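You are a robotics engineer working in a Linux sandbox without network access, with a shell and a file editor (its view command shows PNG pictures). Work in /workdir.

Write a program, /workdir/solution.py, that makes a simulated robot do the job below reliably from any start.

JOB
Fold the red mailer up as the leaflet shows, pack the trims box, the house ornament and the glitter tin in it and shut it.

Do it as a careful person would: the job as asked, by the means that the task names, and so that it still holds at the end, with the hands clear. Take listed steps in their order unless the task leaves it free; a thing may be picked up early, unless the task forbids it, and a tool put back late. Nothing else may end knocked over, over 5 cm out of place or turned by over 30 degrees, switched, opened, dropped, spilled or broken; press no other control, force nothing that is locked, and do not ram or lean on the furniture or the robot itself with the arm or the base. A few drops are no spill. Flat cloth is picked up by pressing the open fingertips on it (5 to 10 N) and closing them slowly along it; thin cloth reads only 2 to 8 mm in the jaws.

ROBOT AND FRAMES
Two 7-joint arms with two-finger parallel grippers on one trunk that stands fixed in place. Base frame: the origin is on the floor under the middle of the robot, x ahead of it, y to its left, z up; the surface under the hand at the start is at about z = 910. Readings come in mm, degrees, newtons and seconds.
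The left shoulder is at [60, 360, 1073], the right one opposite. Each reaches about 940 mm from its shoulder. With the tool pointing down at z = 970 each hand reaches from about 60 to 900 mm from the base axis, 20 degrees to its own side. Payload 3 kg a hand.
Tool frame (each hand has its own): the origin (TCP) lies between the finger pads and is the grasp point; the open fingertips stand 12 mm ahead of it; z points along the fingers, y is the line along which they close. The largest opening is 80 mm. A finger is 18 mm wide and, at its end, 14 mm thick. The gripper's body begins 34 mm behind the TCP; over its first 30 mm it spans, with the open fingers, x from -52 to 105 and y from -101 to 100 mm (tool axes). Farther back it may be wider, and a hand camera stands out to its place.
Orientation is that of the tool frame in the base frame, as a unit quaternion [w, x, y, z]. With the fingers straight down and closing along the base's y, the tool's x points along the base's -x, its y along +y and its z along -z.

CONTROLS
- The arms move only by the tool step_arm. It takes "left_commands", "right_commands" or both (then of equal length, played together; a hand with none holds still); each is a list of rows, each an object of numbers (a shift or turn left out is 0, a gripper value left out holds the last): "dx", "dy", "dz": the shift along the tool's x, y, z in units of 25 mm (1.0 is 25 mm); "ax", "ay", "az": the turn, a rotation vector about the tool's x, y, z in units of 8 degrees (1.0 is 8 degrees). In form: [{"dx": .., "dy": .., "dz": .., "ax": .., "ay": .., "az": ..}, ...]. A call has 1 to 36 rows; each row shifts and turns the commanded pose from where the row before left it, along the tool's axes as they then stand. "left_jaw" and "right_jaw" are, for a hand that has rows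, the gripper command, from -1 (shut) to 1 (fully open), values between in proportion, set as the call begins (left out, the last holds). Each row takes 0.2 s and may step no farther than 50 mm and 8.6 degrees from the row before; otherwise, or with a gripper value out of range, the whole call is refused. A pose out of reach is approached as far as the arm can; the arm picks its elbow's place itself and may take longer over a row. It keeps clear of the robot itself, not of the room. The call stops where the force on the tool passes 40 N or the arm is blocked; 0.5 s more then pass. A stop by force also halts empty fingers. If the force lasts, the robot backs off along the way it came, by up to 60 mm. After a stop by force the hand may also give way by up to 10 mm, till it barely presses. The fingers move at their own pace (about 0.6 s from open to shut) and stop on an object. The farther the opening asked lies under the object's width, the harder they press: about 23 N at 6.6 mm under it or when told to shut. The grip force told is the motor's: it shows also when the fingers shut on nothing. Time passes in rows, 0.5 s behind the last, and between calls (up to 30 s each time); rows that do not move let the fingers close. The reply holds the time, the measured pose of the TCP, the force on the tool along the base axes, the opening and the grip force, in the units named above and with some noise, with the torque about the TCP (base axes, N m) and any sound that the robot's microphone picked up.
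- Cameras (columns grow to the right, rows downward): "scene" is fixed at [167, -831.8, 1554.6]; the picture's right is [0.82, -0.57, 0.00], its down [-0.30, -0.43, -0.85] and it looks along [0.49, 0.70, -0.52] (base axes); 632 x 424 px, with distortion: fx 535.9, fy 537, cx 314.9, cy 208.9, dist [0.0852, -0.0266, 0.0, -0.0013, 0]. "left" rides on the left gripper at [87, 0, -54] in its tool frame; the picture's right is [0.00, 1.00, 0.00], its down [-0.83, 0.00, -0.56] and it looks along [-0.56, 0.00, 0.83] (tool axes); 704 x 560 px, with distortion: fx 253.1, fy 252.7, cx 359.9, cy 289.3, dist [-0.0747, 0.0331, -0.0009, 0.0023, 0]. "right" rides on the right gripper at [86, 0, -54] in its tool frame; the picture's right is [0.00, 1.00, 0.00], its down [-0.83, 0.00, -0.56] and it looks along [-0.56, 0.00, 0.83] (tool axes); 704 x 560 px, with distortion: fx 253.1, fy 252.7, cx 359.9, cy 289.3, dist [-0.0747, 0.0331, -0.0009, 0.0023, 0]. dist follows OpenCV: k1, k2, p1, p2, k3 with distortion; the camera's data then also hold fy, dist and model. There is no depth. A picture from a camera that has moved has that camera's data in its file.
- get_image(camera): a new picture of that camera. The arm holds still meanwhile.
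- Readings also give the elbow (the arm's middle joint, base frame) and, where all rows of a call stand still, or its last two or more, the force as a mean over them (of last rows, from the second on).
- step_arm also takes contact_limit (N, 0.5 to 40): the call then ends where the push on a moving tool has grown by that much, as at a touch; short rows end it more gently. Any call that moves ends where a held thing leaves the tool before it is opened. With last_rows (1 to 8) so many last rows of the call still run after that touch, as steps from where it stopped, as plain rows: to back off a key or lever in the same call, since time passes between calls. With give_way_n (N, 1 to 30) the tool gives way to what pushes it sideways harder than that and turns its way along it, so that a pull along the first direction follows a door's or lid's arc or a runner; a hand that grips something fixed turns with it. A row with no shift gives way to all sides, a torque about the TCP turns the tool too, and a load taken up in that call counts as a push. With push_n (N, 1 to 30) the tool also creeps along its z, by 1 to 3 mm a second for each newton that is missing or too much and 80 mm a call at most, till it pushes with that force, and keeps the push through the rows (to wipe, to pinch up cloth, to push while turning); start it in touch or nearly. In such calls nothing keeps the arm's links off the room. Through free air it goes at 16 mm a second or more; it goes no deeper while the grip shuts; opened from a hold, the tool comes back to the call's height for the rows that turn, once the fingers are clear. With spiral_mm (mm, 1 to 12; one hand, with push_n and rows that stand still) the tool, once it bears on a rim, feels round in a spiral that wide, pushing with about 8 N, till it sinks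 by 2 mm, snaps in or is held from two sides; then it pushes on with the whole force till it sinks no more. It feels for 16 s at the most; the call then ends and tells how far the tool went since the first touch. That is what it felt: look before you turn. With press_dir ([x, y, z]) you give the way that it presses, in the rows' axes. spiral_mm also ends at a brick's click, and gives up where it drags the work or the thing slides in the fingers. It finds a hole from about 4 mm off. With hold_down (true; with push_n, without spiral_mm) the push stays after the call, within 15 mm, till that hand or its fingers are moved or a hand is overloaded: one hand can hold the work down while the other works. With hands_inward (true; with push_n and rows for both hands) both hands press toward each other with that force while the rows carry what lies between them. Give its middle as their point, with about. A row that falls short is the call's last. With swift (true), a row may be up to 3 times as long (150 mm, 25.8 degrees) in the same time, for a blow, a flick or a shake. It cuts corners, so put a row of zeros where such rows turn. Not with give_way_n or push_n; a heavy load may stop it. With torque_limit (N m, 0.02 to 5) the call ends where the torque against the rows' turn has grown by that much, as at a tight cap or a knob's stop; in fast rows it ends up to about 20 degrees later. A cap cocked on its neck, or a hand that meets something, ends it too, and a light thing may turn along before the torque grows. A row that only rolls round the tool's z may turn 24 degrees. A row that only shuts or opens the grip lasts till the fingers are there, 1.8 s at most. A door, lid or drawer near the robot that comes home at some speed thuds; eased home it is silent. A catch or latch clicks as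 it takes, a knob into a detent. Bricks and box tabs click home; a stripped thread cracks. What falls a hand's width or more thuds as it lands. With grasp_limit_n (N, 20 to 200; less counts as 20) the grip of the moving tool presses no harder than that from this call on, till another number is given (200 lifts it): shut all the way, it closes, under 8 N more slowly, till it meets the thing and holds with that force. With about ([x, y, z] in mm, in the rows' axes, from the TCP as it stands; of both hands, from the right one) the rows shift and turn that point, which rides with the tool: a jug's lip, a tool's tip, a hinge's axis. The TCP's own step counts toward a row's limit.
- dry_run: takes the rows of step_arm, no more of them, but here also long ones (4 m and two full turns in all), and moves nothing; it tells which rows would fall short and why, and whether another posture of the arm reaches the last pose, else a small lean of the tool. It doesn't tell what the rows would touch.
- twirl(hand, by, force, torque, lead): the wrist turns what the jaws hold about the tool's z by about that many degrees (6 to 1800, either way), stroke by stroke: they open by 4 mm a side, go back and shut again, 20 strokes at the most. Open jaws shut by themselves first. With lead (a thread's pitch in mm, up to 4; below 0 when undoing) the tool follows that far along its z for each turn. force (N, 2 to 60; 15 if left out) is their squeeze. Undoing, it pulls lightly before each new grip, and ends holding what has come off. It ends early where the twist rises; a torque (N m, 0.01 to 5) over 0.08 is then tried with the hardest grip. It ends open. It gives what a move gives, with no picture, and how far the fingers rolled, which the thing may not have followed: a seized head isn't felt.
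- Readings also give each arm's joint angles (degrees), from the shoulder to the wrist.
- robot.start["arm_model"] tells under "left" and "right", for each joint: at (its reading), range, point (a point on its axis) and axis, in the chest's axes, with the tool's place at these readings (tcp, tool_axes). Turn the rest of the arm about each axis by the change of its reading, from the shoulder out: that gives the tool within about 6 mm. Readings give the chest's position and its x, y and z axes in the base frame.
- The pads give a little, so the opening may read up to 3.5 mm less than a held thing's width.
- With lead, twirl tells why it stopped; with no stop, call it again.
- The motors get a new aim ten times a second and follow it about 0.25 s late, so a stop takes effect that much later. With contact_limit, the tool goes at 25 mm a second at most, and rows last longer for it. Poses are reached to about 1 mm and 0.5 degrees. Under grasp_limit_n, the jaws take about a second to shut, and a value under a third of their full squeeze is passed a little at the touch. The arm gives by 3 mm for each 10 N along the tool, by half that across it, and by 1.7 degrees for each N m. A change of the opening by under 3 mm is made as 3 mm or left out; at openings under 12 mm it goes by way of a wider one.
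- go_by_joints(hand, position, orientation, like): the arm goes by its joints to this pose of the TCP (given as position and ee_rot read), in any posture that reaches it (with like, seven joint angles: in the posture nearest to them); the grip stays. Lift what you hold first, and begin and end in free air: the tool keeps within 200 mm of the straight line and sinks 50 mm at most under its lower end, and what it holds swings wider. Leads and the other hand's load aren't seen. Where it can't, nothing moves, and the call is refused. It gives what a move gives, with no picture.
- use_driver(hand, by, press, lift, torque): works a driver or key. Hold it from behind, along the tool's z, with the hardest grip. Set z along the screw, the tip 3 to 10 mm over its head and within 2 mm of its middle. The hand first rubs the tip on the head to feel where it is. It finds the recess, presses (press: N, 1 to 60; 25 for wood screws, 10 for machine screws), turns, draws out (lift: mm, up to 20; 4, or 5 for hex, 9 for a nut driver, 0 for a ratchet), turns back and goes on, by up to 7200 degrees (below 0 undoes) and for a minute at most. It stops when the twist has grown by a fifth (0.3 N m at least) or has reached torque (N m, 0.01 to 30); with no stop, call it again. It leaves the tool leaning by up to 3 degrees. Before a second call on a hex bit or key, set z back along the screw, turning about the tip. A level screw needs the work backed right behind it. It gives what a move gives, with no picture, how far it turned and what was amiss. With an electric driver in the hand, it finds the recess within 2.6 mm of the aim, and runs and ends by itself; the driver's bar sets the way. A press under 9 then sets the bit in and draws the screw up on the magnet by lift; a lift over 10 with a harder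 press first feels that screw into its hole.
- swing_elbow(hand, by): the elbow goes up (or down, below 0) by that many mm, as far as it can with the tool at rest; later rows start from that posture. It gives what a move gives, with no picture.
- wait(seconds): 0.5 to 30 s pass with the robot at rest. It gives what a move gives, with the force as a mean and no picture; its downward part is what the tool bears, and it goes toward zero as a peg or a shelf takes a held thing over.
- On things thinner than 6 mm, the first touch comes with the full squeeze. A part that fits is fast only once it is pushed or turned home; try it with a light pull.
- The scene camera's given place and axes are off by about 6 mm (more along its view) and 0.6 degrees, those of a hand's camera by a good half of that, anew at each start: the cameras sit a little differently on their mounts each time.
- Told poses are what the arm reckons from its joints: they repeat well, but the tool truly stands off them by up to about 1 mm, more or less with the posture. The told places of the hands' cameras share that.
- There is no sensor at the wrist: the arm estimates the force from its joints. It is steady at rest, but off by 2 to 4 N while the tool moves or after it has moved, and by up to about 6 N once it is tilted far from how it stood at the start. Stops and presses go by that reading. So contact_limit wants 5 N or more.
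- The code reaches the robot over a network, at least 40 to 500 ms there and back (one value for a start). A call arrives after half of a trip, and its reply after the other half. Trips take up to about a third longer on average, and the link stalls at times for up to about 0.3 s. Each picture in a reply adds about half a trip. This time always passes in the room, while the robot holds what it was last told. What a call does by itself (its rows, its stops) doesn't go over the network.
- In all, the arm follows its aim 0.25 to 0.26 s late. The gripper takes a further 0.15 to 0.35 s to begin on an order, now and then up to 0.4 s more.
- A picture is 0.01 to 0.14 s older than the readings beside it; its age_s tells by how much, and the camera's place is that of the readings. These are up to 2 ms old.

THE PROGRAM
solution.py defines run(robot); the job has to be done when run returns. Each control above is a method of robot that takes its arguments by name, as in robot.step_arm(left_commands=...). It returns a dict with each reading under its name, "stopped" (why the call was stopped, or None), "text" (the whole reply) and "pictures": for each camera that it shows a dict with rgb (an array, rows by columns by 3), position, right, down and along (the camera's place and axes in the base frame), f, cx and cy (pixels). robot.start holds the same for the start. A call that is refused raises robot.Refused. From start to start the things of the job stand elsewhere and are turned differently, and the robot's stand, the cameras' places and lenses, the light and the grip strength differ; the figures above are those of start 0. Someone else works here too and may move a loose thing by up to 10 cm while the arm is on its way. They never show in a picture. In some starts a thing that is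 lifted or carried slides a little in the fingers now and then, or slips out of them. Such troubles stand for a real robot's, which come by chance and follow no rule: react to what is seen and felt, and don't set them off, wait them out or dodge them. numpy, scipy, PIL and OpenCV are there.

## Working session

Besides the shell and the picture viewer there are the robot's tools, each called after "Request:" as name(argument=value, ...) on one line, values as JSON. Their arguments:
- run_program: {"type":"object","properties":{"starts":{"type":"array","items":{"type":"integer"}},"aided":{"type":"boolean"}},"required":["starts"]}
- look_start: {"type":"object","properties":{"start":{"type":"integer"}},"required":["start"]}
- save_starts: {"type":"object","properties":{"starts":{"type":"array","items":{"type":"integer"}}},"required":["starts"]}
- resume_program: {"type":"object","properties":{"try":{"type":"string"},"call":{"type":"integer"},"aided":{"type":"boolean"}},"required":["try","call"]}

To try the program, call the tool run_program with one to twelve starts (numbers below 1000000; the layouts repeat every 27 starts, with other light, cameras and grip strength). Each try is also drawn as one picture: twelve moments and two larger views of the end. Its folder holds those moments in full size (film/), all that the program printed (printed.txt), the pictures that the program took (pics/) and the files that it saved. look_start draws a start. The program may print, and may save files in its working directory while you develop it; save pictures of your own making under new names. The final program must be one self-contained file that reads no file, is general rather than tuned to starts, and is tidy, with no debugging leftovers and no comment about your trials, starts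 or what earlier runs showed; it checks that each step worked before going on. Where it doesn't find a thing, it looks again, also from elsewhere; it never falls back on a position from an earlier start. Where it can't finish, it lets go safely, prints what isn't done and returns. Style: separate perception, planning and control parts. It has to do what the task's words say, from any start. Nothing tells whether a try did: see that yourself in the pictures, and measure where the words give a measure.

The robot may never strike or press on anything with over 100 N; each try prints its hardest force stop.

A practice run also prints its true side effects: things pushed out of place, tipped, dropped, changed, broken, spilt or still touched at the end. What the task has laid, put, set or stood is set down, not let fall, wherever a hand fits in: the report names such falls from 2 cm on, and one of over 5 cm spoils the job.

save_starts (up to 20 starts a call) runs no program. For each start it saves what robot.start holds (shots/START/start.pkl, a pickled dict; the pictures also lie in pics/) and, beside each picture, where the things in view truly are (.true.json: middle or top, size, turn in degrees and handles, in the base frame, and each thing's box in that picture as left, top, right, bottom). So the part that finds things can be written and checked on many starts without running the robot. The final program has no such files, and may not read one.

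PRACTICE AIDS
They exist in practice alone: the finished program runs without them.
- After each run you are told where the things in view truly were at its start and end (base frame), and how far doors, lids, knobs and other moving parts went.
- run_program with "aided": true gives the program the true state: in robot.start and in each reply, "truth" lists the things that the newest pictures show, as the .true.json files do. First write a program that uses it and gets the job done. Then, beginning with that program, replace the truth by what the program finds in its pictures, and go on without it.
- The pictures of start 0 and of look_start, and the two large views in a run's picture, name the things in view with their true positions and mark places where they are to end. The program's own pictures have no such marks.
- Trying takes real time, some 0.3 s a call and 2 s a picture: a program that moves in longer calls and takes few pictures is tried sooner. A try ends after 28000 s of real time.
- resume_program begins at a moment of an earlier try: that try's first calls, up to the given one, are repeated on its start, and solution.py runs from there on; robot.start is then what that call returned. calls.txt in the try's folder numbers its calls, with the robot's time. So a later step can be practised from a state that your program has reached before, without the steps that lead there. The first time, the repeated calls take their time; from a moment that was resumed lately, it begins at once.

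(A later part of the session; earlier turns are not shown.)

```bash
cd /workdir && cp main.py solution.py && cat src/p7_fold.py
```

```text
class Job(Layout):
    """The leaflet's steps and the packing. Each begins and ends with the hands at their lookouts."""

    TRIES = 7
    ELSEWHERE = ((0, 0), (0, 0), (20, 20), (-15, -20), (25, -10), (-15, 25), (0, 0))

    def begin(self):
        """Looks again after a setback, and brings the mailer back to where the hands work best; or
        a little elsewhere, if they have lacked room or reach there."""
        if self.setbacks:
            self.look()
        ahead, aside = self.ELSEWHERE[self.cramps]
        goal = shift(ahead, aside * (4 if "left inner" in self.world.locked else 1)) @ self.work_pose
        off = inverse(goal) @ self.world.mailer
        if np.linalg.norm(off[:2, 3]) > 15 or abs(yaw_of(off)) > 9:
            hand = "right" if self.world.state["y"] < 130 else "left"
            pose = self.hold_side(hand) if self.world.state["left wing"] > 45 else self.hold_front(hand, 30, 44)
            self.arms.move({each: [goal @ mirrored(pose if each == hand else LOOKOUTS[0], side)]
                            for each, side in SIDES.items()}, step=10)
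            self.world.expect(goal)
            self.let_go(hand)
            self.look()

    def raise_front_wall(self):
        self.look()
        if self.world.state["front"] < 20 and self.setbacks:
            self.lay_out()
            self.look()
        if self.world.state["front"] < 78:
            self.lift_front_wall(0 if self.world.state["front"] < 60 else 40)
        self.require(["front"], 78, 95)
        self.work_pose = self.room.handy_pose(self.work_pose[1, 3])

    def lift_front_wall(self, first):
        """Lifts the wall, from that angle on, and creases it well past upright."""
        start = shift(y=-30) @ front_lift(first, 5)
        self.arms.take_posture("right", ELBOW_OUT)
        self.approach("left", raised(BASE_HOLD, 70), jaw=OPEN)
        self.approach("right", raised(start, 100), start, jaw=OPEN)
        self.check_place("left")
        self.hold_down("left", BASE_HOLD)
        self.go("right", front_lift(first, 5), step=8)
        self.go("right", *[front_lift(a) for a in (*range(0, 30, 3), *range(30, 141, 5)) if a >= first])
        angle = self.crease("right", "front", front_lift, FRONT_FINGER, range(146, 176, 3), 148)
        self.go("right", *[front_lift(a, 3) for a in range(angle - 5, 70, -5)])
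        self.arms.forget("right")
        self.go("right", shift(60, 0, 80) @ self.here("right"))
        self.arms.ease_off("left", 80)
        self.look({"front": 84, "right front ear": -5, "left front ear": -5})

    def raise_back_wall(self):
        self.begin()
        if self.world.state["back"] < 76:
            self.crease_back_wall(self.world.state["back"])
        self.require(["back"], 76, 95)

    def crease_back_wall(self, angle):
        """Raises the wall from that angle, by the lid, and creases it well past upright."""
        if angle < 40:
            self.lift_by_wing(max(angle, 0))
            self.hold_down("right", MIDDLE_HOLD)
            self.go("left", *[folded(("back", a)) @ wing_pinch(10) for a in (*range(58, 77, 3), *range(73, 54, -3))])
            self.arms.ease_off("right", 90)
            self.go("right", raised(FLAP_HOLD, 70), raised(FLAP_HOLD, 50))
            self.arms.forget("right")
            angle = 55
        else:
            self.approach("right", raised(FLAP_HOLD, 70), jaw=60)
            self.approach("left", shift(x=70) @ lid_lever(angle - 6), lid_lever(angle - 6), jaw=OPEN)
        self.hold_down("right", FLAP_HOLD)
        self.go("left", lid_lever(angle), jaw=OPEN, step=12)
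        self.go("left", *map(lid_lever, sweep(angle + 3, 143, 4)))
        self.arms.ease_off("right", 120)
        way = [shift(110, 0, 65) @ back_press(125), raised(back_press(125), 30)]
        self.go("right", *way, back_press(122), jaw=0, settle=True)
        self.go("right", *map(back_press, range(126, 151, 3)))
        angle = self.crease("right", "back", back_press, FRONT_PAD, sweep(153, 168, 2.5), 148.5)
        self.go("right", *map(back_press, np.arange(angle - 4, 122, -4)), *way[::-1], shift(90, 0, 35) @ way[0])
        self.arms.forget("right")
        self.go("left", *map(lid_lever, range(140, 73, -6)))
        self.go("left", shift(x=70) @ self.here("left"), settle=True)
        self.look({"back": 83, "lid": 0, "right back ear": -8, "left back ear": -8})

    def lift_by_wing(self, back):
        """Rolls the blank up by its front wall so that the left hand can pinch a wing, and lays it
        down again with the lid raised. back: the back wall's angle so far."""
        def wing(roll, pitch, fold, *pinch):
            return tipped(roll, -END_U, pitch) @ folded(("back", max(fold, back))) @ wing_pinch(*pinch)

        def over_base(pitch):
            return shift(*apply(tipped(0, 1, pitch), (30, -3, CARD)) - (30, -3, CARD)) @ MIDDLE_HOLD

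        catch, shares = wing(26, -11, 0, 0, -47, -10, 165), sweep(0, 1, 1 / 15)[1:]
        self.approach("left", backed(catch, 70), jaw=OPEN)
        grip = self.hold_front("right", 30)
        self.go("right", *[tipped(26 * k, END_U, 5 * k) @ grip for k in sweep(0.1, 1, 0.1)])
        self.go("left", catch, step=10)
        self.go_both(right=[tipped(26 - 26 * k, END_U, 5 + 5 * k) @ grip for k in shares],
                     left=[wing(26 - 26 * k, 43 * k - 11, 10 * k, 10 * k, 47 * k - 47, 15 * k - 10, 165 + 18 * k)
                           for k in shares])
        self.shut_on_card("left")
        self.let_go("right", 50, 70)
        self.go("right", raised(over_base(32), 60), raised(over_base(32), 2), jaw=60)
        self.go_both(right=[raised(over_base(32 - 32 * k), 1) for k in shares],
                     left=[wing(0, 32 - 32 * k, 10 + 46 * k, 10) for k in shares])

    def fold_ears(self, hand):
        self.begin()
        state = self.world.state
        ears = {f"{hand} back ear": self.fold_back_ear, f"{hand} front ear": self.fold_front_ear}
        open_ears = [ear for ear in ears if state[ear] < 58]
        if open_ears:
            self.hold_front(OTHER[hand], 72, 54, 29)
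            for ear in open_ears:
                ears[ear](hand, state[PANELS[ear][0]])
            self.let_go(OTHER[hand])
            self.look({**dict.fromkeys(open_ears, 70), "back": state["back"] - 2})
        self.require(ears, 58, 100)

    def fold_back_ear(self, hand, wall):
        def beside(skew, out, off):
            way = folded(("back", wall), ("back ear", 32))[:3, :3] @ (out, 0, off)
            return shift(*way) @ back_ear_pinch(32, wall, skew)

        self.approach(hand, raised(beside(25, 65, 8), 50), beside(25, 50, 8), jaw=OPEN)
        self.go(hand, beside(25, 17, 8), beside(25, 15, -6), beside(38, 0, -6), step=10)
        self.go(hand, back_ear_pinch(32, wall), jaw=0)
        self.shut_on_card(hand)
        self.go(hand, *[back_ear_pinch(a, np.interp(a, (32, 50), (wall, 80))) for a in sweep(38, 90, 6)])
        self.go(hand, *[shift(x=-4) @ back_ear_pinch(90, 80)] * 3, jaw=14)
        pushing = back_ear_pinch(90, 80, 27)
        self.go(hand, shift(x=-8) @ pushing, shift(x=-36) @ pushing, step=5)
        way_out = ((-28, -9, 0), (-14, -15, 1), (4, -17, 2), (14, -17, 4), (14, -30, 50))
        self.go(hand, *[shift(*offset) @ pushing for offset in way_out], step=8)
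        self.arms.forget(hand)

    def fold_front_ear(self, hand, wall):
        start, end = front_ear_pinch(22, wall), front_ear_pinch(122, wall)
        self.go(hand, shift(x=45) @ backed(start, 90), backed(start, 70), jaw=60, settle=True)
        self.go(hand, start, step=15)
        self.arms.set_jaws(hand, 5.5)
        self.go(hand, *[front_ear_pinch(a, wall) for a in sweep(27, 122, 5.3)])
        self.go(hand, *[end @ shift(y=7)] * 2, jaw=14)
        self.go(hand, *[end @ shift(y=10)] * 2)
        self.go(hand, *[front_ear_pinch(a, wall) for a in sweep(122, 76, 6.6)])
        self.let_go(hand, 24)
        self.go(hand, shift(60, 0, 40) @ self.here(hand))

    def roll_side(self, hand):
        if not self.setbacks:
            self.arms.clicks = 0
        self.begin()
        if f"{hand} inner" in self.world.locked:
            return
        if self.world.state[f"{hand} outer"] > 80:
            self.approach(hand, raised(side_pinch(28, 46), 80), side_pinch(28, 46), jaw=34)
            self.lock_side(hand)
        elif hand == "right":
            self.roll_first_side()
        else:
            self.roll_second_side()
        self.look()

    def roll_first_side(self):
        """The right side, with both walls held upright so that their ears let the top down."""
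        grip = self.hold_front("left", 45)
        self.raise_side("right", grip, END_U)
        self.go("left", folded(("front", 90 - self.world.state["front"])) @ grip, step=3)
        self.go("right", *map(side_roll, range(68, 153, 4)))
        self.let_go("left", 20)
        self.go("left", shift(40, 0, 170) @ self.here("left"), shift(30, -40, 70) @ lid_prop(90), jaw=0)
        self.go("left", raised(lid_prop(63), 50), lid_prop(63))
        slack = self.arms.force("left")
        self.go("left", lid_prop(91), step=10)
        try:
            if np.linalg.norm(self.arms.force("left") - slack) > 8:      # the back ear is caught on the top's end
                self.go("right", *map(side_roll, (*range(148, 131, -4), *range(132, 153, 4))))
            self.roll_inner_wall("right")
        finally:
            self.go("left", lid_prop(86), raised(lid_prop(86), 55), shift(120, -100, 55) @ lid_prop(86))
            self.arms.forget("left")
        self.lock_side("right")

    def roll_second_side(self):
        """The left side, whose ears are pressed in further first, now that the walls are stiff."""
        grip = self.hold_front("right", 58)
        for wall in ("back", "front"):
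            near = shift(x=18) @ ear_press(wall, 70)
            clear = shift(25, -15 * (wall == "back"), 45) @ near
            self.retire("left")
            self.approach("left", clear, near, jaw=OPEN)
            self.go("left", *[ear_press(wall, a) for a in (*range(62, 163, 5), *range(155, 60, -8))], near, clear)
            self.arms.forget("left")
        self.retire("left")
        self.raise_side("left", grip, 100)
        self.go("left", *map(side_roll, range(68, 153, 4)))
        self.let_go("right", 20)
        self.go("right", shift(120, 0, 40) @ self.here("right"))
        self.arms.forget("right")
        self.roll_inner_wall("left")
        self.lock_side("left")

    def raise_side(self, hand, grip, pivot):
        """Rolls the mailer up for a finger to get under the side flap, which stays on the finger as
        the mailer is laid down again."""
        roll, shares = bearing(np.sqrt((pivot + 220) ** 2 - 140 ** 2), 140), sweep(0, 1, 1 / 15)[1:]
        under = side_catch(roll, -pivot, 0, 30)
        self.go(hand, make_pose(LOBBY, under), jaw=ROLL_OPENING)
        self.go(hand, shift(36, 0, 35) @ under, settle=True)
        self.go(OTHER[hand], *[tipped(roll * k, pivot) @ grip for k in sweep(0.1, 1, 0.1)])
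        self.go(hand, under, step=15)
        self.go_both(**{OTHER[hand]: [tipped(roll - roll * k, pivot) @ grip for k in shares],
                        hand: [side_catch(roll - roll * k, -pivot, 65 * k * (0.7 + 0.3 * k), 30 - 30 * k)
                               for k in shares]})
        if self.arms.force(OTHER[hand])[2] > 12:
            raise Trouble("the mailer has slid in the fingers")

    def roll_inner_wall(self, hand):
        self.go(hand, *map(side_roll, range(156, 237, 4)))
        if self.arms.force(hand)[2] > 14:
            raise Trouble(f"the {hand} wall didn't roll in")
        for opening in (38, 28):
            self.go(hand, *[side_pinch(opening, 49, 18)] * 3, jaw=opening)
        self.go(hand, *[side_pinch(14, 46)] * 3, jaw=18)

    def lock_side(self, hand):
        """Pinches the inner wall to the outer one, time and again, and presses its tabs into the slots."""
        arms = self.arms
        for pinches in range(24):
            self.go(hand, *[side_pinch(11, 46)] * 4, jaw=0)
            if arms.opening(hand) < 5:
                self.let_go(hand)
                raise Trouble(f"the {hand} wall isn't between the fingers")
            if arms.opening(hand) < 9.7 + 0.03 * pinches:
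                self.go(hand, *[side_pinch(11, 42)] * 2, jaw=14)
                arms.set_jaws(hand, 8.6)
                self.press_wall(hand, 31, lambda: arms.clicks)
            if arms.clicks:
                break
            arms.set_jaws(hand, arms.opening(hand) + 5, rows=2)
        arms.forget(hand)
        self.go(hand, *[side_pinch(11, 42)] * 2, jaw=16)
        self.press_wall(hand, 30, lambda: arms.force(hand)[2] > 24)
        self.let_go(hand)
        if not arms.clicks:
            raise Trouble(f"the {hand} wall's tabs didn't click home")
        self.world.state.update(rolled_side(hand), front=88, back=89)
        self.world.locked.update(rolled_side(hand))

    def press_wall(self, hand, force, enough):
        """Presses on the side wall's top with the palm, with up to that force, till it is enough."""
        z = 34.0
        for _ in range(7):
            self.go(hand, *[side_pinch(11, z)] * 3)
            if enough():
                break
            z -= np.clip((force - self.arms.force(hand)[2]) / 2, -2, 6)
        self.go(hand, *[side_pinch(11, 41)] * 3)

    def pack(self, name):
        world = self.world
        if self.setbacks:
            for hand in SIDES:
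                self.stand_by(hand)
            self.look()
            self.seek(name)
        if not self.is_packed(name):
            self.begin()
            self.put_in(name)
        world.packed[name] = inverse(world.mailer) @ world.things[name]
        self.look()

    def put_in(self, name):
        """Lays a thing in its slot; or in the middle, on top, if another has slipped out of its own."""
        arms, world = self.arms, self.world
        strays = sum(abs(pose[0, 3] - SLOT_U * SLOTS[other]) > 9 for other, pose in world.packed.items())
        side = 0 if strays else SLOTS[name]
        hand, grasp = self.pick_up(name, plain=True)
        facing = turn("z", -90 - yaw_of(grasp))
        end = world.mailer @ raised(slot_pose(side), (0, 3, 20)[strays]) @ facing @ grasp
        lean = np.clip(world.state["back"] + world.state["lid"] + world.state["tuck"] / 5 - 90, 0, 6)

        def over(height, way):                   # the hand goes up and down along the lid, which may lean forward
            return shift(*world.mailer[:3, :3] @ (-side * way, -height * sin(lean), height)) @ end

        self.carry(hand, name, grasp, shift(*-20 * world.mailer[:3, 1]) @ over(95, 12), over(84, 12))
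        self.check_place(*SIDES)
        arms.move({hand: [over(12, 8), over(2, 0), end]}, step=12, carrying=True)
        width = arms.opening(hand)
        arms.move({hand: [end] * 4}, {hand: width + 7})
        world.things[name] = world.mailer @ shift(SLOT_U * side, 3, CARD) @ facing
        arms.forget(hand)
        if side:                                 # the inner finger nudges it out, to make room for the third
            arms.move({hand: [end, end, over(0, -1.5), over(0, -3), over(0, -3)]}, {hand: width - 1})
            arms.move({hand: [over(0, 1.5)] * 2}, {hand: width + 5})
        arms.move({hand: [over(25, 6), over(90, 12), over(90, 12)]}, step=15)
        arms.forget(hand)
        if not world.track_thing([arms.view(hand)], name) or not self.is_packed(name):
            raise Trouble(f"the {name} isn't seen in the box")

    def is_packed(self, name):
        u, v, _ = apply(inverse(self.world.mailer), self.world.things[name][:3, 3])
        return abs(u) < OUTER_U - 20 and abs(v) < BACK_V - 15

    def fold_wings(self):
        self.work_pose = self.room.handy_pose(min(self.work_pose[1, 3], 100))
        self.begin()
        for hand in ("left", "right"):
            if self.world.state[f"{hand} wing"] < 86:
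                self.fold_wing(hand)
        self.require(["left wing", "right wing"], 86, 105)

    def fold_wing(self, hand):
        self.hold_front(OTHER[hand], 42, 44)
        start = shift(y=12) @ wing_press(0)
        self.approach(hand, shift(50, -50, 60) @ start, shift(45, 0, 20) @ start, start, jaw=OPEN)
        self.go(hand, *map(wing_press, (*range(0, 100, 6), *range(102, 175, 4), *range(168, 70, -8))),
                shift(30, -20, 20) @ wing_press(72))
        self.arms.forget(hand)
        self.let_go(OTHER[hand], distance=110)
        self.look({f"{hand} wing": 91})

    def fold_tuck(self):
        self.begin()
        state = self.world.state
        if state["tuck"] < 42:
            self.crease_tuck(state["lid"], state["tuck"])
        self.require(["tuck"], 42)

    def hold_left_wall(self):
        self.approach("left", shift(90, 0, 90) @ TOP_HOLD, raised(TOP_HOLD, 20), jaw=70)
        self.check_place("left")
        self.hold_down("left", TOP_HOLD, 18)

    def leave_left_wall(self):
        self.arms.ease_off("left", 8)
        self.go("left", shift(70, 0, 30) @ self.here("left"))
        self.arms.forget("left")

    def crease_tuck(self, lid, angle):
        """Pinches the tuck flap, which stands at that angle, and folds it with the lid drawn back."""
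        start, first = tuck_pinch(lid, angle), max(angle, 15 - lid)
        self.approach("right", shift(30, -40, 10) @ backed(start, 50), backed(start, 50), jaw=50)
        self.hold_left_wall()
        self.go("right", start, step=15)
        self.go("right", *[tuck_pinch(lid, first)] * 3, jaw=0)
        self.shut_on_card("right")
        self.go("right", *[tuck_pinch(lid - (lid + 11) * k, first + (102 - first) * k) for k in sweep(0, 1, 1 / 17)])
        rest = max(lid - 40, 0)
        self.go("right", *[tuck_pinch(rest - (rest + 11) * k, 54 + 48 * k) for k in sweep(7 / 8, 0, 1 / 8)])
        self.let_go("right", 30, 45)
        self.leave_left_wall()
        self.look({"lid": rest, "tuck": 50})

    def clear_side_walls(self):
        """Draws things that have slid to a side wall out of the way of the lid's wings."""
        world = self.world
        for _ in range(4):
            name = max(world.packed, key=world.outer_edge)
            u, excess = world.packed[name][0, 3], world.outer_edge(name) - (WING_U - CARD)
            if excess < 0 or world.state["lid"] > 12:
                return
            hand, start = "right" if u > 0 else "left", thing_drag(abs(u) - 17)
            end, way = shift(x=-excess - 5) @ start, (shift(0, -30, 110), shift(0, -7, 45), shift(z=4))
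            self.approach(hand, way[0] @ start, jaw=OPEN)
            self.check_place(*SIDES)
            self.go(hand, way[1] @ start, way[2] @ start, step=12, settle=True)
            self.go(hand, raised(start, -3), raised(start, -3), raised(end, -3), raised(end, -3), way[2] @ end, step=2)
            self.go(hand, way[1] @ end, way[0] @ end, step=15)
            self.arms.forget(hand)
            self.look()

    def shut_lid(self):
        if self.setbacks:
            self.fold_tuck()
        self.clear_side_walls()
        lid, tuck = self.world.state["lid"], self.world.state["tuck"]
        inside = lid > 80 or lid > 58 and tuck > 90
        stroke = list(map(lid_press, sweep(lid - 4, 93, 0.9))) if inside else closing_stroke(lid, min(tuck, 75))
        self.approach("right", shift(40, -70, 35) @ stroke[0], raised(stroke[0], 25), jaw=STRADDLE)
        self.hold_left_wall()
        self.go("right", *stroke, *stroke[-1:] * 10, step=10)
        felt = min(lid_reached(self.here("right", True)), 91)
        self.go("right", raised(stroke[-1], 90), step=10)
        self.arms.forget("right")
        self.leave_left_wall()
        self.look({"lid": felt, "tuck": 179 - felt})
        if felt < 88:
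            raise Trouble(f"the lid resists at {felt:.0f} degrees")
        self.require(["lid"], 87)

    def steps(self):
        return [("find the mailer and the things", self.survey),
                ("lay the blank out", self.lay_out),
                ("raise the front wall", self.raise_front_wall),
                ("raise the back wall", self.raise_back_wall),
                *[(f"fold the {hand} ears in", partial(self.fold_ears, hand)) for hand in ("left", "right")],
                *[(f"roll the {hand} wall in", partial(self.roll_side, hand)) for hand in ("right", "left")],
                *[(f"pack the {name}", partial(self.pack, name)) for name in SLOTS],
                ("fold the lid's wings", self.fold_wings),
                ("fold the tuck flap", self.fold_tuck),
                ("shut the lid", self.shut_lid)]

    def attempt(self, name, step):
        """Does a step. After a trouble the hands go back to free air and the step begins anew, with
        a new look. Tells whether it got done."""
        self.cramps = 0
        for self.setbacks in range(self.TRIES):
            try:
                step()
                return True
            except Trouble as trouble:
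                print(f"Trying to {name}: {trouble}.")
                self.cramps += isinstance(trouble, OutOfReach)
                self.arms.go_back()
        return False

    def give_up(self):
        """Leaves the hands open and clear of everything."""
        for hand in SIDES:
            with suppress(Trouble):
                self.arms.set_jaws(hand, OPEN)
                self.stand_by(hand)
```

Request:
run_program(starts=[142,143,144,145,146,147,148,149,151,152,153,154], aided=false)

```text
start 142: the program ran to its end; ended at 2579 s after 1720 calls; force stops 0; side effects: none; picture: runs/158_start142/film.png
truly, at the start (base frame, mm): red mailer middle [662.0, 98.0, 911.0], turned -70.0 degrees; trims box middle [624.0, -204.0, 919.0], turned -88.0 degrees; red mailer inside top [666.0, 100.0, 913.0], turned -70.0 degrees; house ornament middle [511.0, -281.0, 919.0], turned 54.0 degrees; glitter tin middle [800.0, -138.0, 919.0], turned -178.0 degrees; snowy tree middle [565.0, -357.0, 957.0], turned -90.0 degrees; snowy tree middle [618.0, -410.0, 957.0], turned -90.0 degrees; red mailer left wall top middle [605.0, 258.0, 911.0], turned to 0.0 degrees (shut 90.0, open 0.0); red mailer left outer wall middle [617.0, 223.0, 911.0], turned to -0.0 degrees (shut 90.0, open 0.0); red mailer left inner wall middle [592.0, 293.0, 911.0], turned to 0.0 degrees (shut 90.0, open 0.0); red door gable middle [502.0, -450.0, 975.0], turned -135.0 degrees; red mailer left front ear middle [540.0, 181.0, 911.0], turned to -0.0 degrees (shut 90.0, open 0.0); window wall middle [472.0, -420.0, 949.0], turned -135.0 degrees; window wall middle [442.0, -390.0, 949.0], turned -135.0 degrees; blue window gable middle [531.0, -480.0, 975.0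], turned -135.0 degrees; red mailer left back ear middle [703.0, 240.0, 911.0], turned to 0.0 degrees (shut 90.0, open 0.0)
truly, at the end (base frame, mm): red mailer middle [565.0, 88.0, 911.0], turned -90.0 degrees; trims box middle [624.0, -204.0, 919.0], turned -88.0 degrees; red mailer inside top [569.0, 88.0, 913.0], turned -90.0 degrees; house ornament middle [511.0, -281.0, 919.0], turned 54.0 degrees; glitter tin middle [757.0, -200.0, 919.0], turned -166.0 degrees; window wall middle [442.0, -390.0, 949.0], turned -135.0 degrees; red door gable middle [502.0, -450.0, 975.0], turned -135.0 degrees; window wall middle [472.0, -420.0, 949.0], turned -135.0 degrees; blue window gable middle [531.0, -480.0, 975.0], turned -135.0 degrees; wall holder middle [487.0, -435.0, 919.0], turned -135.0 degrees; snowy tree middle [565.0, -357.0, 957.0], turned -90.0 degrees; red mailer left lid wing middle [620.0, 200.0, 1032.0], turned to -0.5 degrees (shut 90.0, open 0.0); red mailer left wall top middle [564.0, 183.0, 980.0], turned to 89.3 degrees (shut 90.0, open 0.0); snowy tree middle [618.0, -410.0, 957.0], turned -90.0 degrees; dishwasher tablet middle [620.0, 360.0, 917.0], turned -66.0 degrees; red mailer left front ear middle [534.0, 183.0, 944.0], turned to 89.5 degrees (shut 90.0, open 0.0)
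truly, parts that move: red mailer left wall top turns from 90 (shut) to 0 (open) degrees: 0 at the start, 0 to 99.4 on the way, 89.3 at the end; red mailer left outer wall turns from 90 (shut) to 0 (open) degrees: -0 at the start, -0.1 to 90.4 on the way, 89.6 at the end; red mailer left inner wall turns from 90 (shut) to 0 (open) degrees: 0 at the start, 0 to 109.6 on the way, 90 at the end; red mailer left front ear turns from 90 (shut) to 0 (open) degrees: -0 at the start, -27.6 to 127.6 on the way, 89.5 at the end; red mailer left back ear turns from 90 (shut) to 0 (open) degrees: 0 at the start, -29.7 to 135.7 on the way, 89.5 at the end; red mailer right front ear turns from 90 (shut) to 0 (open) degrees: -0 at the start, -27.6 to 124 on the way, 89.5 at the end; red mailer right outer wall turns from 90 (shut) to 0 (open) degrees: -0 at the start, -1.5 to 90.3 on the way, 89.6 at the end; red mailer right wall top turns from 90 (shut) to 0 (open) degrees: 0 at the start, -0.7 to 97.2 on the way, 89.8 at the end
Trying to lay the blank out: the trims box could not be taken.
Trying to pack the trims box: the trims box could not be taken.
Trying to pack the trims box: the trims box could not be taken.
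Trying to pack the trims box: the trims box could not be taken.
Trying to pack the trims box: the trims box could not be taken.
Trying to pack the trims box: the trims box could not be taken.
Trying to pack the trims box: the trims box could not be taken.
Trying to pack the trims box: the trims box could not be taken.
Not done: pack the trims box; pack the house ornament; pack the glitter tin; fold the lid's wings; fold the tuck flap; shut the lid

start 143: the program ran to its end; ended at 1003 s after 672 calls; force stops 0; side effects: none; picture: runs/158_start143/film.png
truly, at the start (base frame, mm): red mailer middle [592.0, 110.0, 911.0], turned -81.0 degrees; trims box middle [813.0, -120.0, 919.0], turned -32.0 degrees; red mailer inside top [596.0, 110.0, 913.0], turned -81.0 degrees; house ornament middle [565.0, -229.0, 919.0], turned 170.0 degrees; glitter tin middle [659.0, -187.0, 919.0], turned 65.0 degrees; red door gable middle [552.0, -400.0, 975.0], turned -135.0 degrees; blue window gable middle [581.0, -429.0, 975.0], turned -135.0 degrees; window wall middle [522.0, -370.0, 949.0], turned -135.0 degrees; snowy tree middle [615.0, -307.0, 957.0], turned -90.0 degrees; window wall middle [492.0, -340.0, 949.0], turned -135.0 degrees; snowy tree middle [668.0, -360.0, 957.0], turned -90.0 degrees; wall holder middle [537.0, -385.0, 919.0], turned -135.0 degrees; red mailer front wall middle [505.0, 96.0, 911.0], turned to -0.0 degrees (shut 90.0, open 0.0); red mailer left front ear middle [487.0, 213.0, 911.0], turned to -0.0 degrees (shut 90.0, open 0.0); red mailer left outer wall middle [570.0, 241.0, 911.0], turned to -0.0 degrees (shut 90.0, open 0.0); red mailer back wall middle [679.0, 124.0, 911.0], turned to -0.0 degrees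 (shut 90.0, open 0.0)
truly, at the end (base frame, mm): red mailer right wall top middle [569.0, -2.0, 980.0], turned to 88.8 degrees (shut 90.0, open 0.0); red mailer left wall top middle [571.0, 188.0, 980.0], turned to 88.4 degrees (shut 90.0, open 0.0); red mailer left front ear middle [540.0, 189.0, 944.0], turned to 89.5 degrees (shut 90.0, open 0.0); red mailer right lid wing middle [571.0, 7.0, 953.0], turned to 90.9 degrees (shut 90.0, open 0.0); red mailer left lid wing middle [572.0, 180.0, 953.0], turned to 90.1 degrees (shut 90.0, open 0.0); red mailer right outer wall middle [569.0, -5.0, 946.0], turned to 89.6 degrees (shut 90.0, open 0.0); red mailer left outer wall middle [571.0, 192.0, 946.0], turned to 89.6 degrees (shut 90.0, open 0.0); red mailer right inner wall middle [569.0, 2.0, 946.0], turned to 90.6 degrees (shut 90.0, open 0.0); red mailer left inner wall middle [571.0, 185.0, 946.0], turned to 91.0 degrees (shut 90.0, open 0.0); red mailer lid middle [570.0, 93.0, 978.0], turned to 90.8 degrees (shut 90.0, open 0.0); red mailer front wall middle [516.0, 94.0, 945.0], turned to 89.2 degrees (shut 90.0, open 0.0); red mailer tuck flap middle [519.0, 94.0, 945.0], turned to 88.8 degrees (shut 90.0, open 0.0); window wall middle [492.0, -340.0, 949.0], turned -135.0 degrees; dishwasher tablet middle [670.0, 410.0, 917.0], turned -66.0 degrees; snowy tree middle [615.0, -307.0, 957.0], turned -90.0 degrees; dishwasher program dial middle [503.0, 365.0, 797.0], turned to 0.0 degrees (shut 0.0, open 240.0)
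truly, parts that move: red mailer front wall turns from 90 (shut) to 0 (open) degrees: -0 at the start, -0 to 145.4 on the way, 89.2 at the end; red mailer left front ear turns from 90 (shut) to 0 (open) degrees: -0 at the start, -23.3 to 123.7 on the way, 89.5 at the end; red mailer left outer wall turns from 90 (shut) to 0 (open) degrees: -0 at the start, -0.3 to 90.4 on the way, 89.6 at the end; red mailer back wall turns from 90 (shut) to 0 (open) degrees: -0 at the start, -0.1 to 146.8 on the way, 91.1 at the end; red mailer right outer wall turns from 90 (shut) to 0 (open) degrees: -0 at the start, -2.2 to 90.4 on the way, 89.6 at the end; red mailer right wall top turns from 90 (shut) to 0 (open) degrees: 0 at the start, -0.6 to 93.4 on the way, 88.8 at the end; red mailer left back ear turns from 90 (shut) to 0 (open) degrees: 0 at the start, -22.6 to 131.5 on the way, 89.5 at the end; red mailer left wall top turns from 90 (shut) to 0 (open) degrees: 0 at the start, 0 to 99.2 on the way, 88.4 at the end
The mailer is folded, packed and shut.

start 144: the program ran to its end; ended at 950 s after 627 calls; force stops 0; side effects: none; picture: runs/158_start144/film.png
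truly, at the start (base frame, mm): red mailer middle [557.0, 134.0, 911.0], turned -87.0 degrees; trims box middle [806.0, -61.0, 919.0], turned -106.0 degrees; red mailer inside top [561.0, 134.0, 913.0], turned -87.0 degrees; house ornament middle [693.0, -179.0, 919.0], turned 176.0 degrees; glitter tin middle [803.0, -163.0, 919.0], turned -135.0 degrees; snowy tree middle [565.0, -257.0, 957.0], turned -90.0 degrees; red door gable middle [502.0, -350.0, 975.0], turned -135.0 degrees; red mailer left outer wall middle [549.0, 266.0, 911.0], turned to -0.0 degrees (shut 90.0, open 0.0); red mailer left back ear middle [636.0, 258.0, 911.0], turned to 0.0 degrees (shut 90.0, open 0.0); red mailer left wall top middle [547.0, 304.0, 911.0], turned to 0.0 degrees (shut 90.0, open 0.0); window wall middle [442.0, -290.0, 949.0], turned -135.0 degrees; window wall middle [472.0, -320.0, 949.0], turned -135.0 degrees; snowy tree middle [618.0, -310.0, 957.0], turned -90.0 degrees; blue window gable middle [531.0, -380.0, 975.0], turned -135.0 degrees; red mailer left inner wall middle [545.0, 340.0, 911.0], turned to 0.0 degrees (shut 90.0, open 0.0); red mailer right inner wall middle [569.0, -72.0, 911.0], turned to 0.0 degrees (shut 90.0, open 0.0)
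truly, at the end (base frame, mm): red mailer right wall top middle [560.0, 6.0, 980.0], turned to 88.2 degrees (shut 90.0, open 0.0); red mailer left wall top middle [558.0, 196.0, 979.0], turned to 90.6 degrees (shut 90.0, open 0.0); red mailer right lid wing middle [562.0, 14.0, 952.0], turned to 90.0 degrees (shut 90.0, open 0.0); red mailer left lid wing middle [560.0, 187.0, 952.0], turned to 91.4 degrees (shut 90.0, open 0.0); red mailer right outer wall middle [560.0, 2.0, 946.0], turned to 89.6 degrees (shut 90.0, open 0.0); red mailer left outer wall middle [558.0, 199.0, 946.0], turned to 89.6 degrees (shut 90.0, open 0.0); red mailer right inner wall middle [560.0, 9.0, 946.0], turned to 91.2 degrees (shut 90.0, open 0.0); red mailer left inner wall middle [558.0, 192.0, 946.0], turned to 88.8 degrees (shut 90.0, open 0.0); red mailer lid middle [560.0, 101.0, 977.0], turned to 91.3 degrees (shut 90.0, open 0.0); red mailer front wall middle [505.0, 100.0, 945.0], turned to 89.3 degrees (shut 90.0, open 0.0); window wall middle [442.0, -290.0, 949.0], turned -135.0 degrees; snowy tree middle [565.0, -257.0, 957.0], turned -90.0 degrees; window wall middle [472.0, -320.0, 949.0], turned -135.0 degrees; red door gable middle [502.0, -350.0, 975.0], turned -135.0 degrees; dishwasher tablet middle [620.0, 460.0, 917.0], turned -66.0 degrees; wall holder middle [487.0, -335.0, 919.0], turned -135.0 degrees
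truly, parts that move: red mailer left outer wall turns from 90 (shut) to 0 (open) degrees: -0 at the start, -0.4 to 90.3 on the way, 89.6 at the end; red mailer left back ear turns from 90 (shut) to 0 (open) degrees: 0 at the start, -26.1 to 137.5 on the way, 89.5 at the end; red mailer left wall top turns from 90 (shut) to 0 (open) degrees: 0 at the start, 0 to 99.4 on the way, 90.6 at the end; red mailer left inner wall turns from 90 (shut) to 0 (open) degrees: 0 at the start, 0 to 99.3 on the way, 88.8 at the end; red mailer right inner wall turns from 90 (shut) to 0 (open) degrees: 0 at the start, 0 to 109.8 on the way, 91.2 at the end; red mailer right outer wall turns from 90 (shut) to 0 (open) degrees: -0 at the start, -1.4 to 90.4 on the way, 89.6 at the end; red mailer right wall top turns from 90 (shut) to 0 (open) degrees: 0 at the start, -0.4 to 98.1 on the way, 88.2 at the end; red mailer right back ear turns from 90 (shut) to 0 (open) degrees: 0 at the start, -26.1 to 132.9 on the way, 89.5 at the end
The mailer is folded, packed and shut.

start 145: the program ran to its end; ended at 1134 s after 747 calls; force stops 0; side effects: none; picture: runs/158_start145/film.png
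truly, at the start (base frame, mm): red mailer middle [644.0, 163.0, 911.0], turned -100.0 degrees; trims box middle [775.0, -152.0, 919.0], turned -19.0 degrees; red mailer inside top [648.0, 162.0, 913.0], turned -100.0 degrees; house ornament middle [576.0, -144.0, 919.0], turned -101.0 degrees; glitter tin middle [680.0, -134.0, 919.0], turned -9.0 degrees; red door gable middle [552.0, -350.0, 975.0], turned -135.0 degrees; snowy tree middle [615.0, -257.0, 957.0], turned -90.0 degrees; blue window gable middle [581.0, -380.0, 975.0], turned -135.0 degrees; window wall middle [522.0, -320.0, 949.0], turned -135.0 degrees; snowy tree middle [668.0, -310.0, 957.0], turned -90.0 degrees; window wall middle [492.0, -290.0, 949.0], turned -135.0 degrees; wall holder middle [537.0, -335.0, 919.0], turned -135.0 degrees; red mailer front wall middle [558.0, 178.0, 911.0], turned to 0.0 degrees (shut 90.0, open 0.0); red mailer left front ear middle [579.0, 295.0, 911.0], turned to -0.0 degrees (shut 90.0, open 0.0); red mailer right front ear middle [539.0, 61.0, 911.0], turned to -0.0 degrees (shut 90.0, open 0.0); red mailer right inner wall middle [609.0, -41.0, 911.0], turned to 0.0 degrees (shut 90.0, open 0.0)
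truly, at the end (base frame, mm): red mailer left wall top middle [574.0, 197.0, 979.0], turned to 92.9 degrees (shut 90.0, open 0.0); red mailer right wall top middle [576.0, 6.0, 980.0], turned to 90.1 degrees (shut 90.0, open 0.0); red mailer left front ear middle [543.0, 196.0, 944.0], turned to 89.5 degrees (shut 90.0, open 0.0); red mailer right front ear middle [545.0, 6.0, 944.0], turned to 89.5 degrees (shut 90.0, open 0.0); red mailer left lid wing middle [575.0, 188.0, 953.0], turned to 91.2 degrees (shut 90.0, open 0.0); red mailer right lid wing middle [577.0, 14.0, 953.0], turned to 89.3 degrees (shut 90.0, open 0.0); red mailer left outer wall middle [574.0, 200.0, 946.0], turned to 89.6 degrees (shut 90.0, open 0.0); red mailer right outer wall middle [576.0, 3.0, 946.0], turned to 89.6 degrees (shut 90.0, open 0.0); red mailer left inner wall middle [574.0, 193.0, 946.0], turned to 86.5 degrees (shut 90.0, open 0.0); red mailer right inner wall middle [576.0, 10.0, 946.0], turned to 89.3 degrees (shut 90.0, open 0.0); red mailer lid middle [575.0, 102.0, 978.0], turned to 90.7 degrees (shut 90.0, open 0.0); red mailer front wall middle [520.0, 101.0, 945.0], turned to 89.3 degrees (shut 90.0, open 0.0); red mailer tuck flap middle [523.0, 101.0, 946.0], turned to 88.9 degrees (shut 90.0, open 0.0); window wall middle [492.0, -290.0, 949.0], turned -135.0 degrees; snowy tree middle [615.0, -257.0, 957.0], turned -90.0 degrees; window wall middle [522.0, -320.0, 949.0], turned -135.0 degrees
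truly, parts that move: red mailer front wall turns from 90 (shut) to 0 (open) degrees: 0 at the start, 0 to 147.1 on the way, 89.3 at the end; red mailer left front ear turns from 90 (shut) to 0 (open) degrees: -0 at the start, -27.9 to 126.8 on the way, 89.5 at the end; red mailer right front ear turns from 90 (shut) to 0 (open) degrees: -0 at the start, -27.9 to 123.8 on the way, 89.5 at the end; red mailer right inner wall turns from 90 (shut) to 0 (open) degrees: 0 at the start, 0 to 102.1 on the way, 89.3 at the end; red mailer right wall top turns from 90 (shut) to 0 (open) degrees: 0 at the start, -0.6 to 98.4 on the way, 90.1 at the end; red mailer right outer wall turns from 90 (shut) to 0 (open) degrees: -0 at the start, -1.7 to 90.4 on the way, 89.6 at the end; red mailer left outer wall turns from 90 (shut) to 0 (open) degrees: -0 at the start, -0 to 90.4 on the way, 89.6 at the end; red mailer left wall top turns from 90 (shut) to 0 (open) degrees: 0 at the start, 0 to 99.3 on the way, 92.9 at the end
Trying to lay the blank out: the thing left the fingers.
Trying to roll the right wall in: the right wall isn't between the fingers.
The mailer is folded, packed and shut.

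start 146: the program ran to its end; ended at 1225 s after 684 calls; force stops 0; side effects: none; picture: runs/158_start146/film.png
truly, at the start (base frame, mm): red mailer middle [644.0, 201.0, 911.0], turned -108.0 degrees; trims box middle [756.0, -109.0, 919.0], turned 145.0 degrees; red mailer inside top [648.0, 200.0, 913.0], turned -108.0 degrees; house ornament middle [542.0, -161.0, 919.0], turned -127.0 degrees; glitter tin middle [477.0, 35.0, 919.0], turned -19.0 degrees; red mailer front wall middle [560.0, 228.0, 911.0], turned to 0.0 degrees (shut 90.0, open 0.0); window wall middle [442.0, -290.0, 949.0], turned -135.0 degrees; snowy tree middle [565.0, -257.0, 957.0], turned -90.0 degrees; red door gable middle [502.0, -350.0, 975.0], turned -135.0 degrees; window wall middle [472.0, -320.0, 949.0], turned -135.0 degrees; red mailer left front ear middle [598.0, 341.0, 911.0], turned to -0.0 degrees (shut 90.0, open 0.0); blue window gable middle [531.0, -380.0, 975.0], turned -135.0 degrees; snowy tree middle [618.0, -310.0, 957.0], turned -90.0 degrees; red mailer right front ear middle [525.0, 114.0, 911.0], turned to -0.0 degrees (shut 90.0, open 0.0); wall holder middle [487.0, -335.0, 919.0], turned -135.0 degrees; red mailer left outer wall middle [684.0, 327.0, 911.0], turned to -0.0 degrees (shut 90.0, open 0.0)
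truly, at the end (base frame, mm): red mailer left wall top middle [562.0, 193.0, 980.0], turned to 90.3 degrees (shut 90.0, open 0.0); red mailer right wall top middle [564.0, 3.0, 980.0], turned to 88.0 degrees (shut 90.0, open 0.0); red mailer right front ear middle [534.0, 2.0, 944.0], turned to 89.5 degrees (shut 90.0, open 0.0); red mailer left lid wing middle [564.0, 184.0, 953.0], turned to 92.2 degrees (shut 90.0, open 0.0); red mailer right lid wing middle [566.0, 12.0, 952.0], turned to 93.1 degrees (shut 90.0, open 0.0); red mailer left outer wall middle [562.0, 196.0, 946.0], turned to 89.6 degrees (shut 90.0, open 0.0); red mailer right outer wall middle [564.0, -1.0, 946.0], turned to 89.6 degrees (shut 90.0, open 0.0); red mailer right inner wall middle [564.0, 7.0, 946.0], turned to 91.4 degrees (shut 90.0, open 0.0); red mailer left inner wall middle [562.0, 189.0, 946.0], turned to 89.1 degrees (shut 90.0, open 0.0); red mailer lid middle [563.0, 98.0, 978.0], turned to 91.0 degrees (shut 90.0, open 0.0); red mailer front wall middle [509.0, 97.0, 945.0], turned to 89.3 degrees (shut 90.0, open 0.0); window wall middle [442.0, -290.0, 949.0], turned -135.0 degrees; snowy tree middle [565.0, -257.0, 957.0], turned -90.0 degrees; window wall middle [472.0, -320.0, 949.0], turned -135.0 degrees; red door gable middle [502.0, -350.0, 975.0], turned -135.0 degrees; dishwasher tablet middle [620.0, 460.0, 917.0], turned -66.0 degrees
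truly, parts that move: red mailer front wall turns from 90 (shut) to 0 (open) degrees: 0 at the start, 0 to 149.8 on the way, 89.3 at the end; red mailer left front ear turns from 90 (shut) to 0 (open) degrees: -0 at the start, -37.9 to 124.2 on the way, 89.5 at the end; red mailer right front ear turns from 90 (shut) to 0 (open) degrees: -0 at the start, -37.9 to 127.8 on the way, 89.5 at the end; red mailer left outer wall turns from 90 (shut) to 0 (open) degrees: -0 at the start, -0.4 to 90.4 on the way, 89.6 at the end; red mailer right wall top turns from 90 (shut) to 0 (open) degrees: 0 at the start, -0.7 to 99 on the way, 88 at the end; red mailer right outer wall turns from 90 (shut) to 0 (open) degrees: -0 at the start, -2.3 to 90.4 on the way, 89.6 at the end; red mailer right inner wall turns from 90 (shut) to 0 (open) degrees: 0 at the start, 0 to 109.1 on the way, 91.4 at the end; red mailer right back ear turns from 90 (shut) to 0 (open) degrees: 0 at the start, -25.7 to 134.8 on the way, 89.5 at the end
The mailer is folded, packed and shut.

start 147: the program ran to its end; ended at 1607 s after 962 calls; force stops 0; side effects: none; picture: runs/158_start147/film.png
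truly, at the start (base frame, mm): red mailer middle [625.0, 159.0, 911.0], turned -101.0 degrees; trims box middle [663.0, -142.0, 919.0], turned 14.0 degrees; red mailer inside top [629.0, 158.0, 913.0], turned -101.0 degrees; house ornament middle [536.0, -158.0, 919.0], turned -80.0 degrees; glitter tin middle [818.0, -93.0, 919.0], turned 151.0 degrees; red door gable middle [502.0, -350.0, 975.0], turned -135.0 degrees; snowy tree middle [565.0, -257.0, 957.0], turned -90.0 degrees; window wall middle [442.0, -290.0, 949.0], turned -135.0 degrees; window wall middle [472.0, -320.0, 949.0], turned -135.0 degrees; blue window gable middle [531.0, -380.0, 975.0], turned -135.0 degrees; snowy tree middle [618.0, -310.0, 957.0], turned -90.0 degrees; red mailer left front ear middle [564.0, 292.0, 911.0], turned to -0.0 degrees (shut 90.0, open 0.0); wall holder middle [487.0, -335.0, 919.0], turned -135.0 degrees; red mailer left outer wall middle [651.0, 289.0, 911.0], turned to -0.0 degrees (shut 90.0, open 0.0); red mailer left wall top middle [659.0, 325.0, 911.0], turned to 0.0 degrees (shut 90.0, open 0.0); red mailer left inner wall middle [666.0, 361.0, 911.0], turned to 0.0 degrees (shut 90.0, open 0.0)
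truly, at the end (base frame, mm): red mailer left wall top middle [562.0, 196.0, 979.0], turned to 93.7 degrees (shut 90.0, open 0.0); red mailer right wall top middle [559.0, 6.0, 980.0], turned to 89.4 degrees (shut 90.0, open 0.0); red mailer right front ear middle [529.0, 6.0, 944.0], turned to 89.5 degrees (shut 90.0, open 0.0); red mailer left lid wing middle [563.0, 187.0, 953.0], turned to 92.2 degrees (shut 90.0, open 0.0); red mailer right lid wing middle [561.0, 14.0, 953.0], turned to 91.3 degrees (shut 90.0, open 0.0); red mailer left outer wall middle [562.0, 199.0, 946.0], turned to 89.6 degrees (shut 90.0, open 0.0); red mailer right outer wall middle [559.0, 2.0, 946.0], turned to 89.6 degrees (shut 90.0, open 0.0); red mailer left inner wall middle [562.0, 192.0, 946.0], turned to 85.7 degrees (shut 90.0, open 0.0); red mailer right inner wall middle [560.0, 9.0, 946.0], turned to 89.9 degrees (shut 90.0, open 0.0); red mailer lid middle [561.0, 101.0, 978.0], turned to 90.1 degrees (shut 90.0, open 0.0); red mailer tuck flap middle [509.0, 101.0, 947.0], turned to 89.5 degrees (shut 90.0, open 0.0); red mailer front wall middle [506.0, 102.0, 945.0], turned to 89.2 degrees (shut 90.0, open 0.0); window wall middle [442.0, -290.0, 949.0], turned -135.0 degrees; snowy tree middle [565.0, -257.0, 957.0], turned -90.0 degrees; window wall middle [472.0, -320.0, 949.0], turned -135.0 degrees; dishwasher tablet middle [620.0, 460.0, 917.0], turned -66.0 degrees
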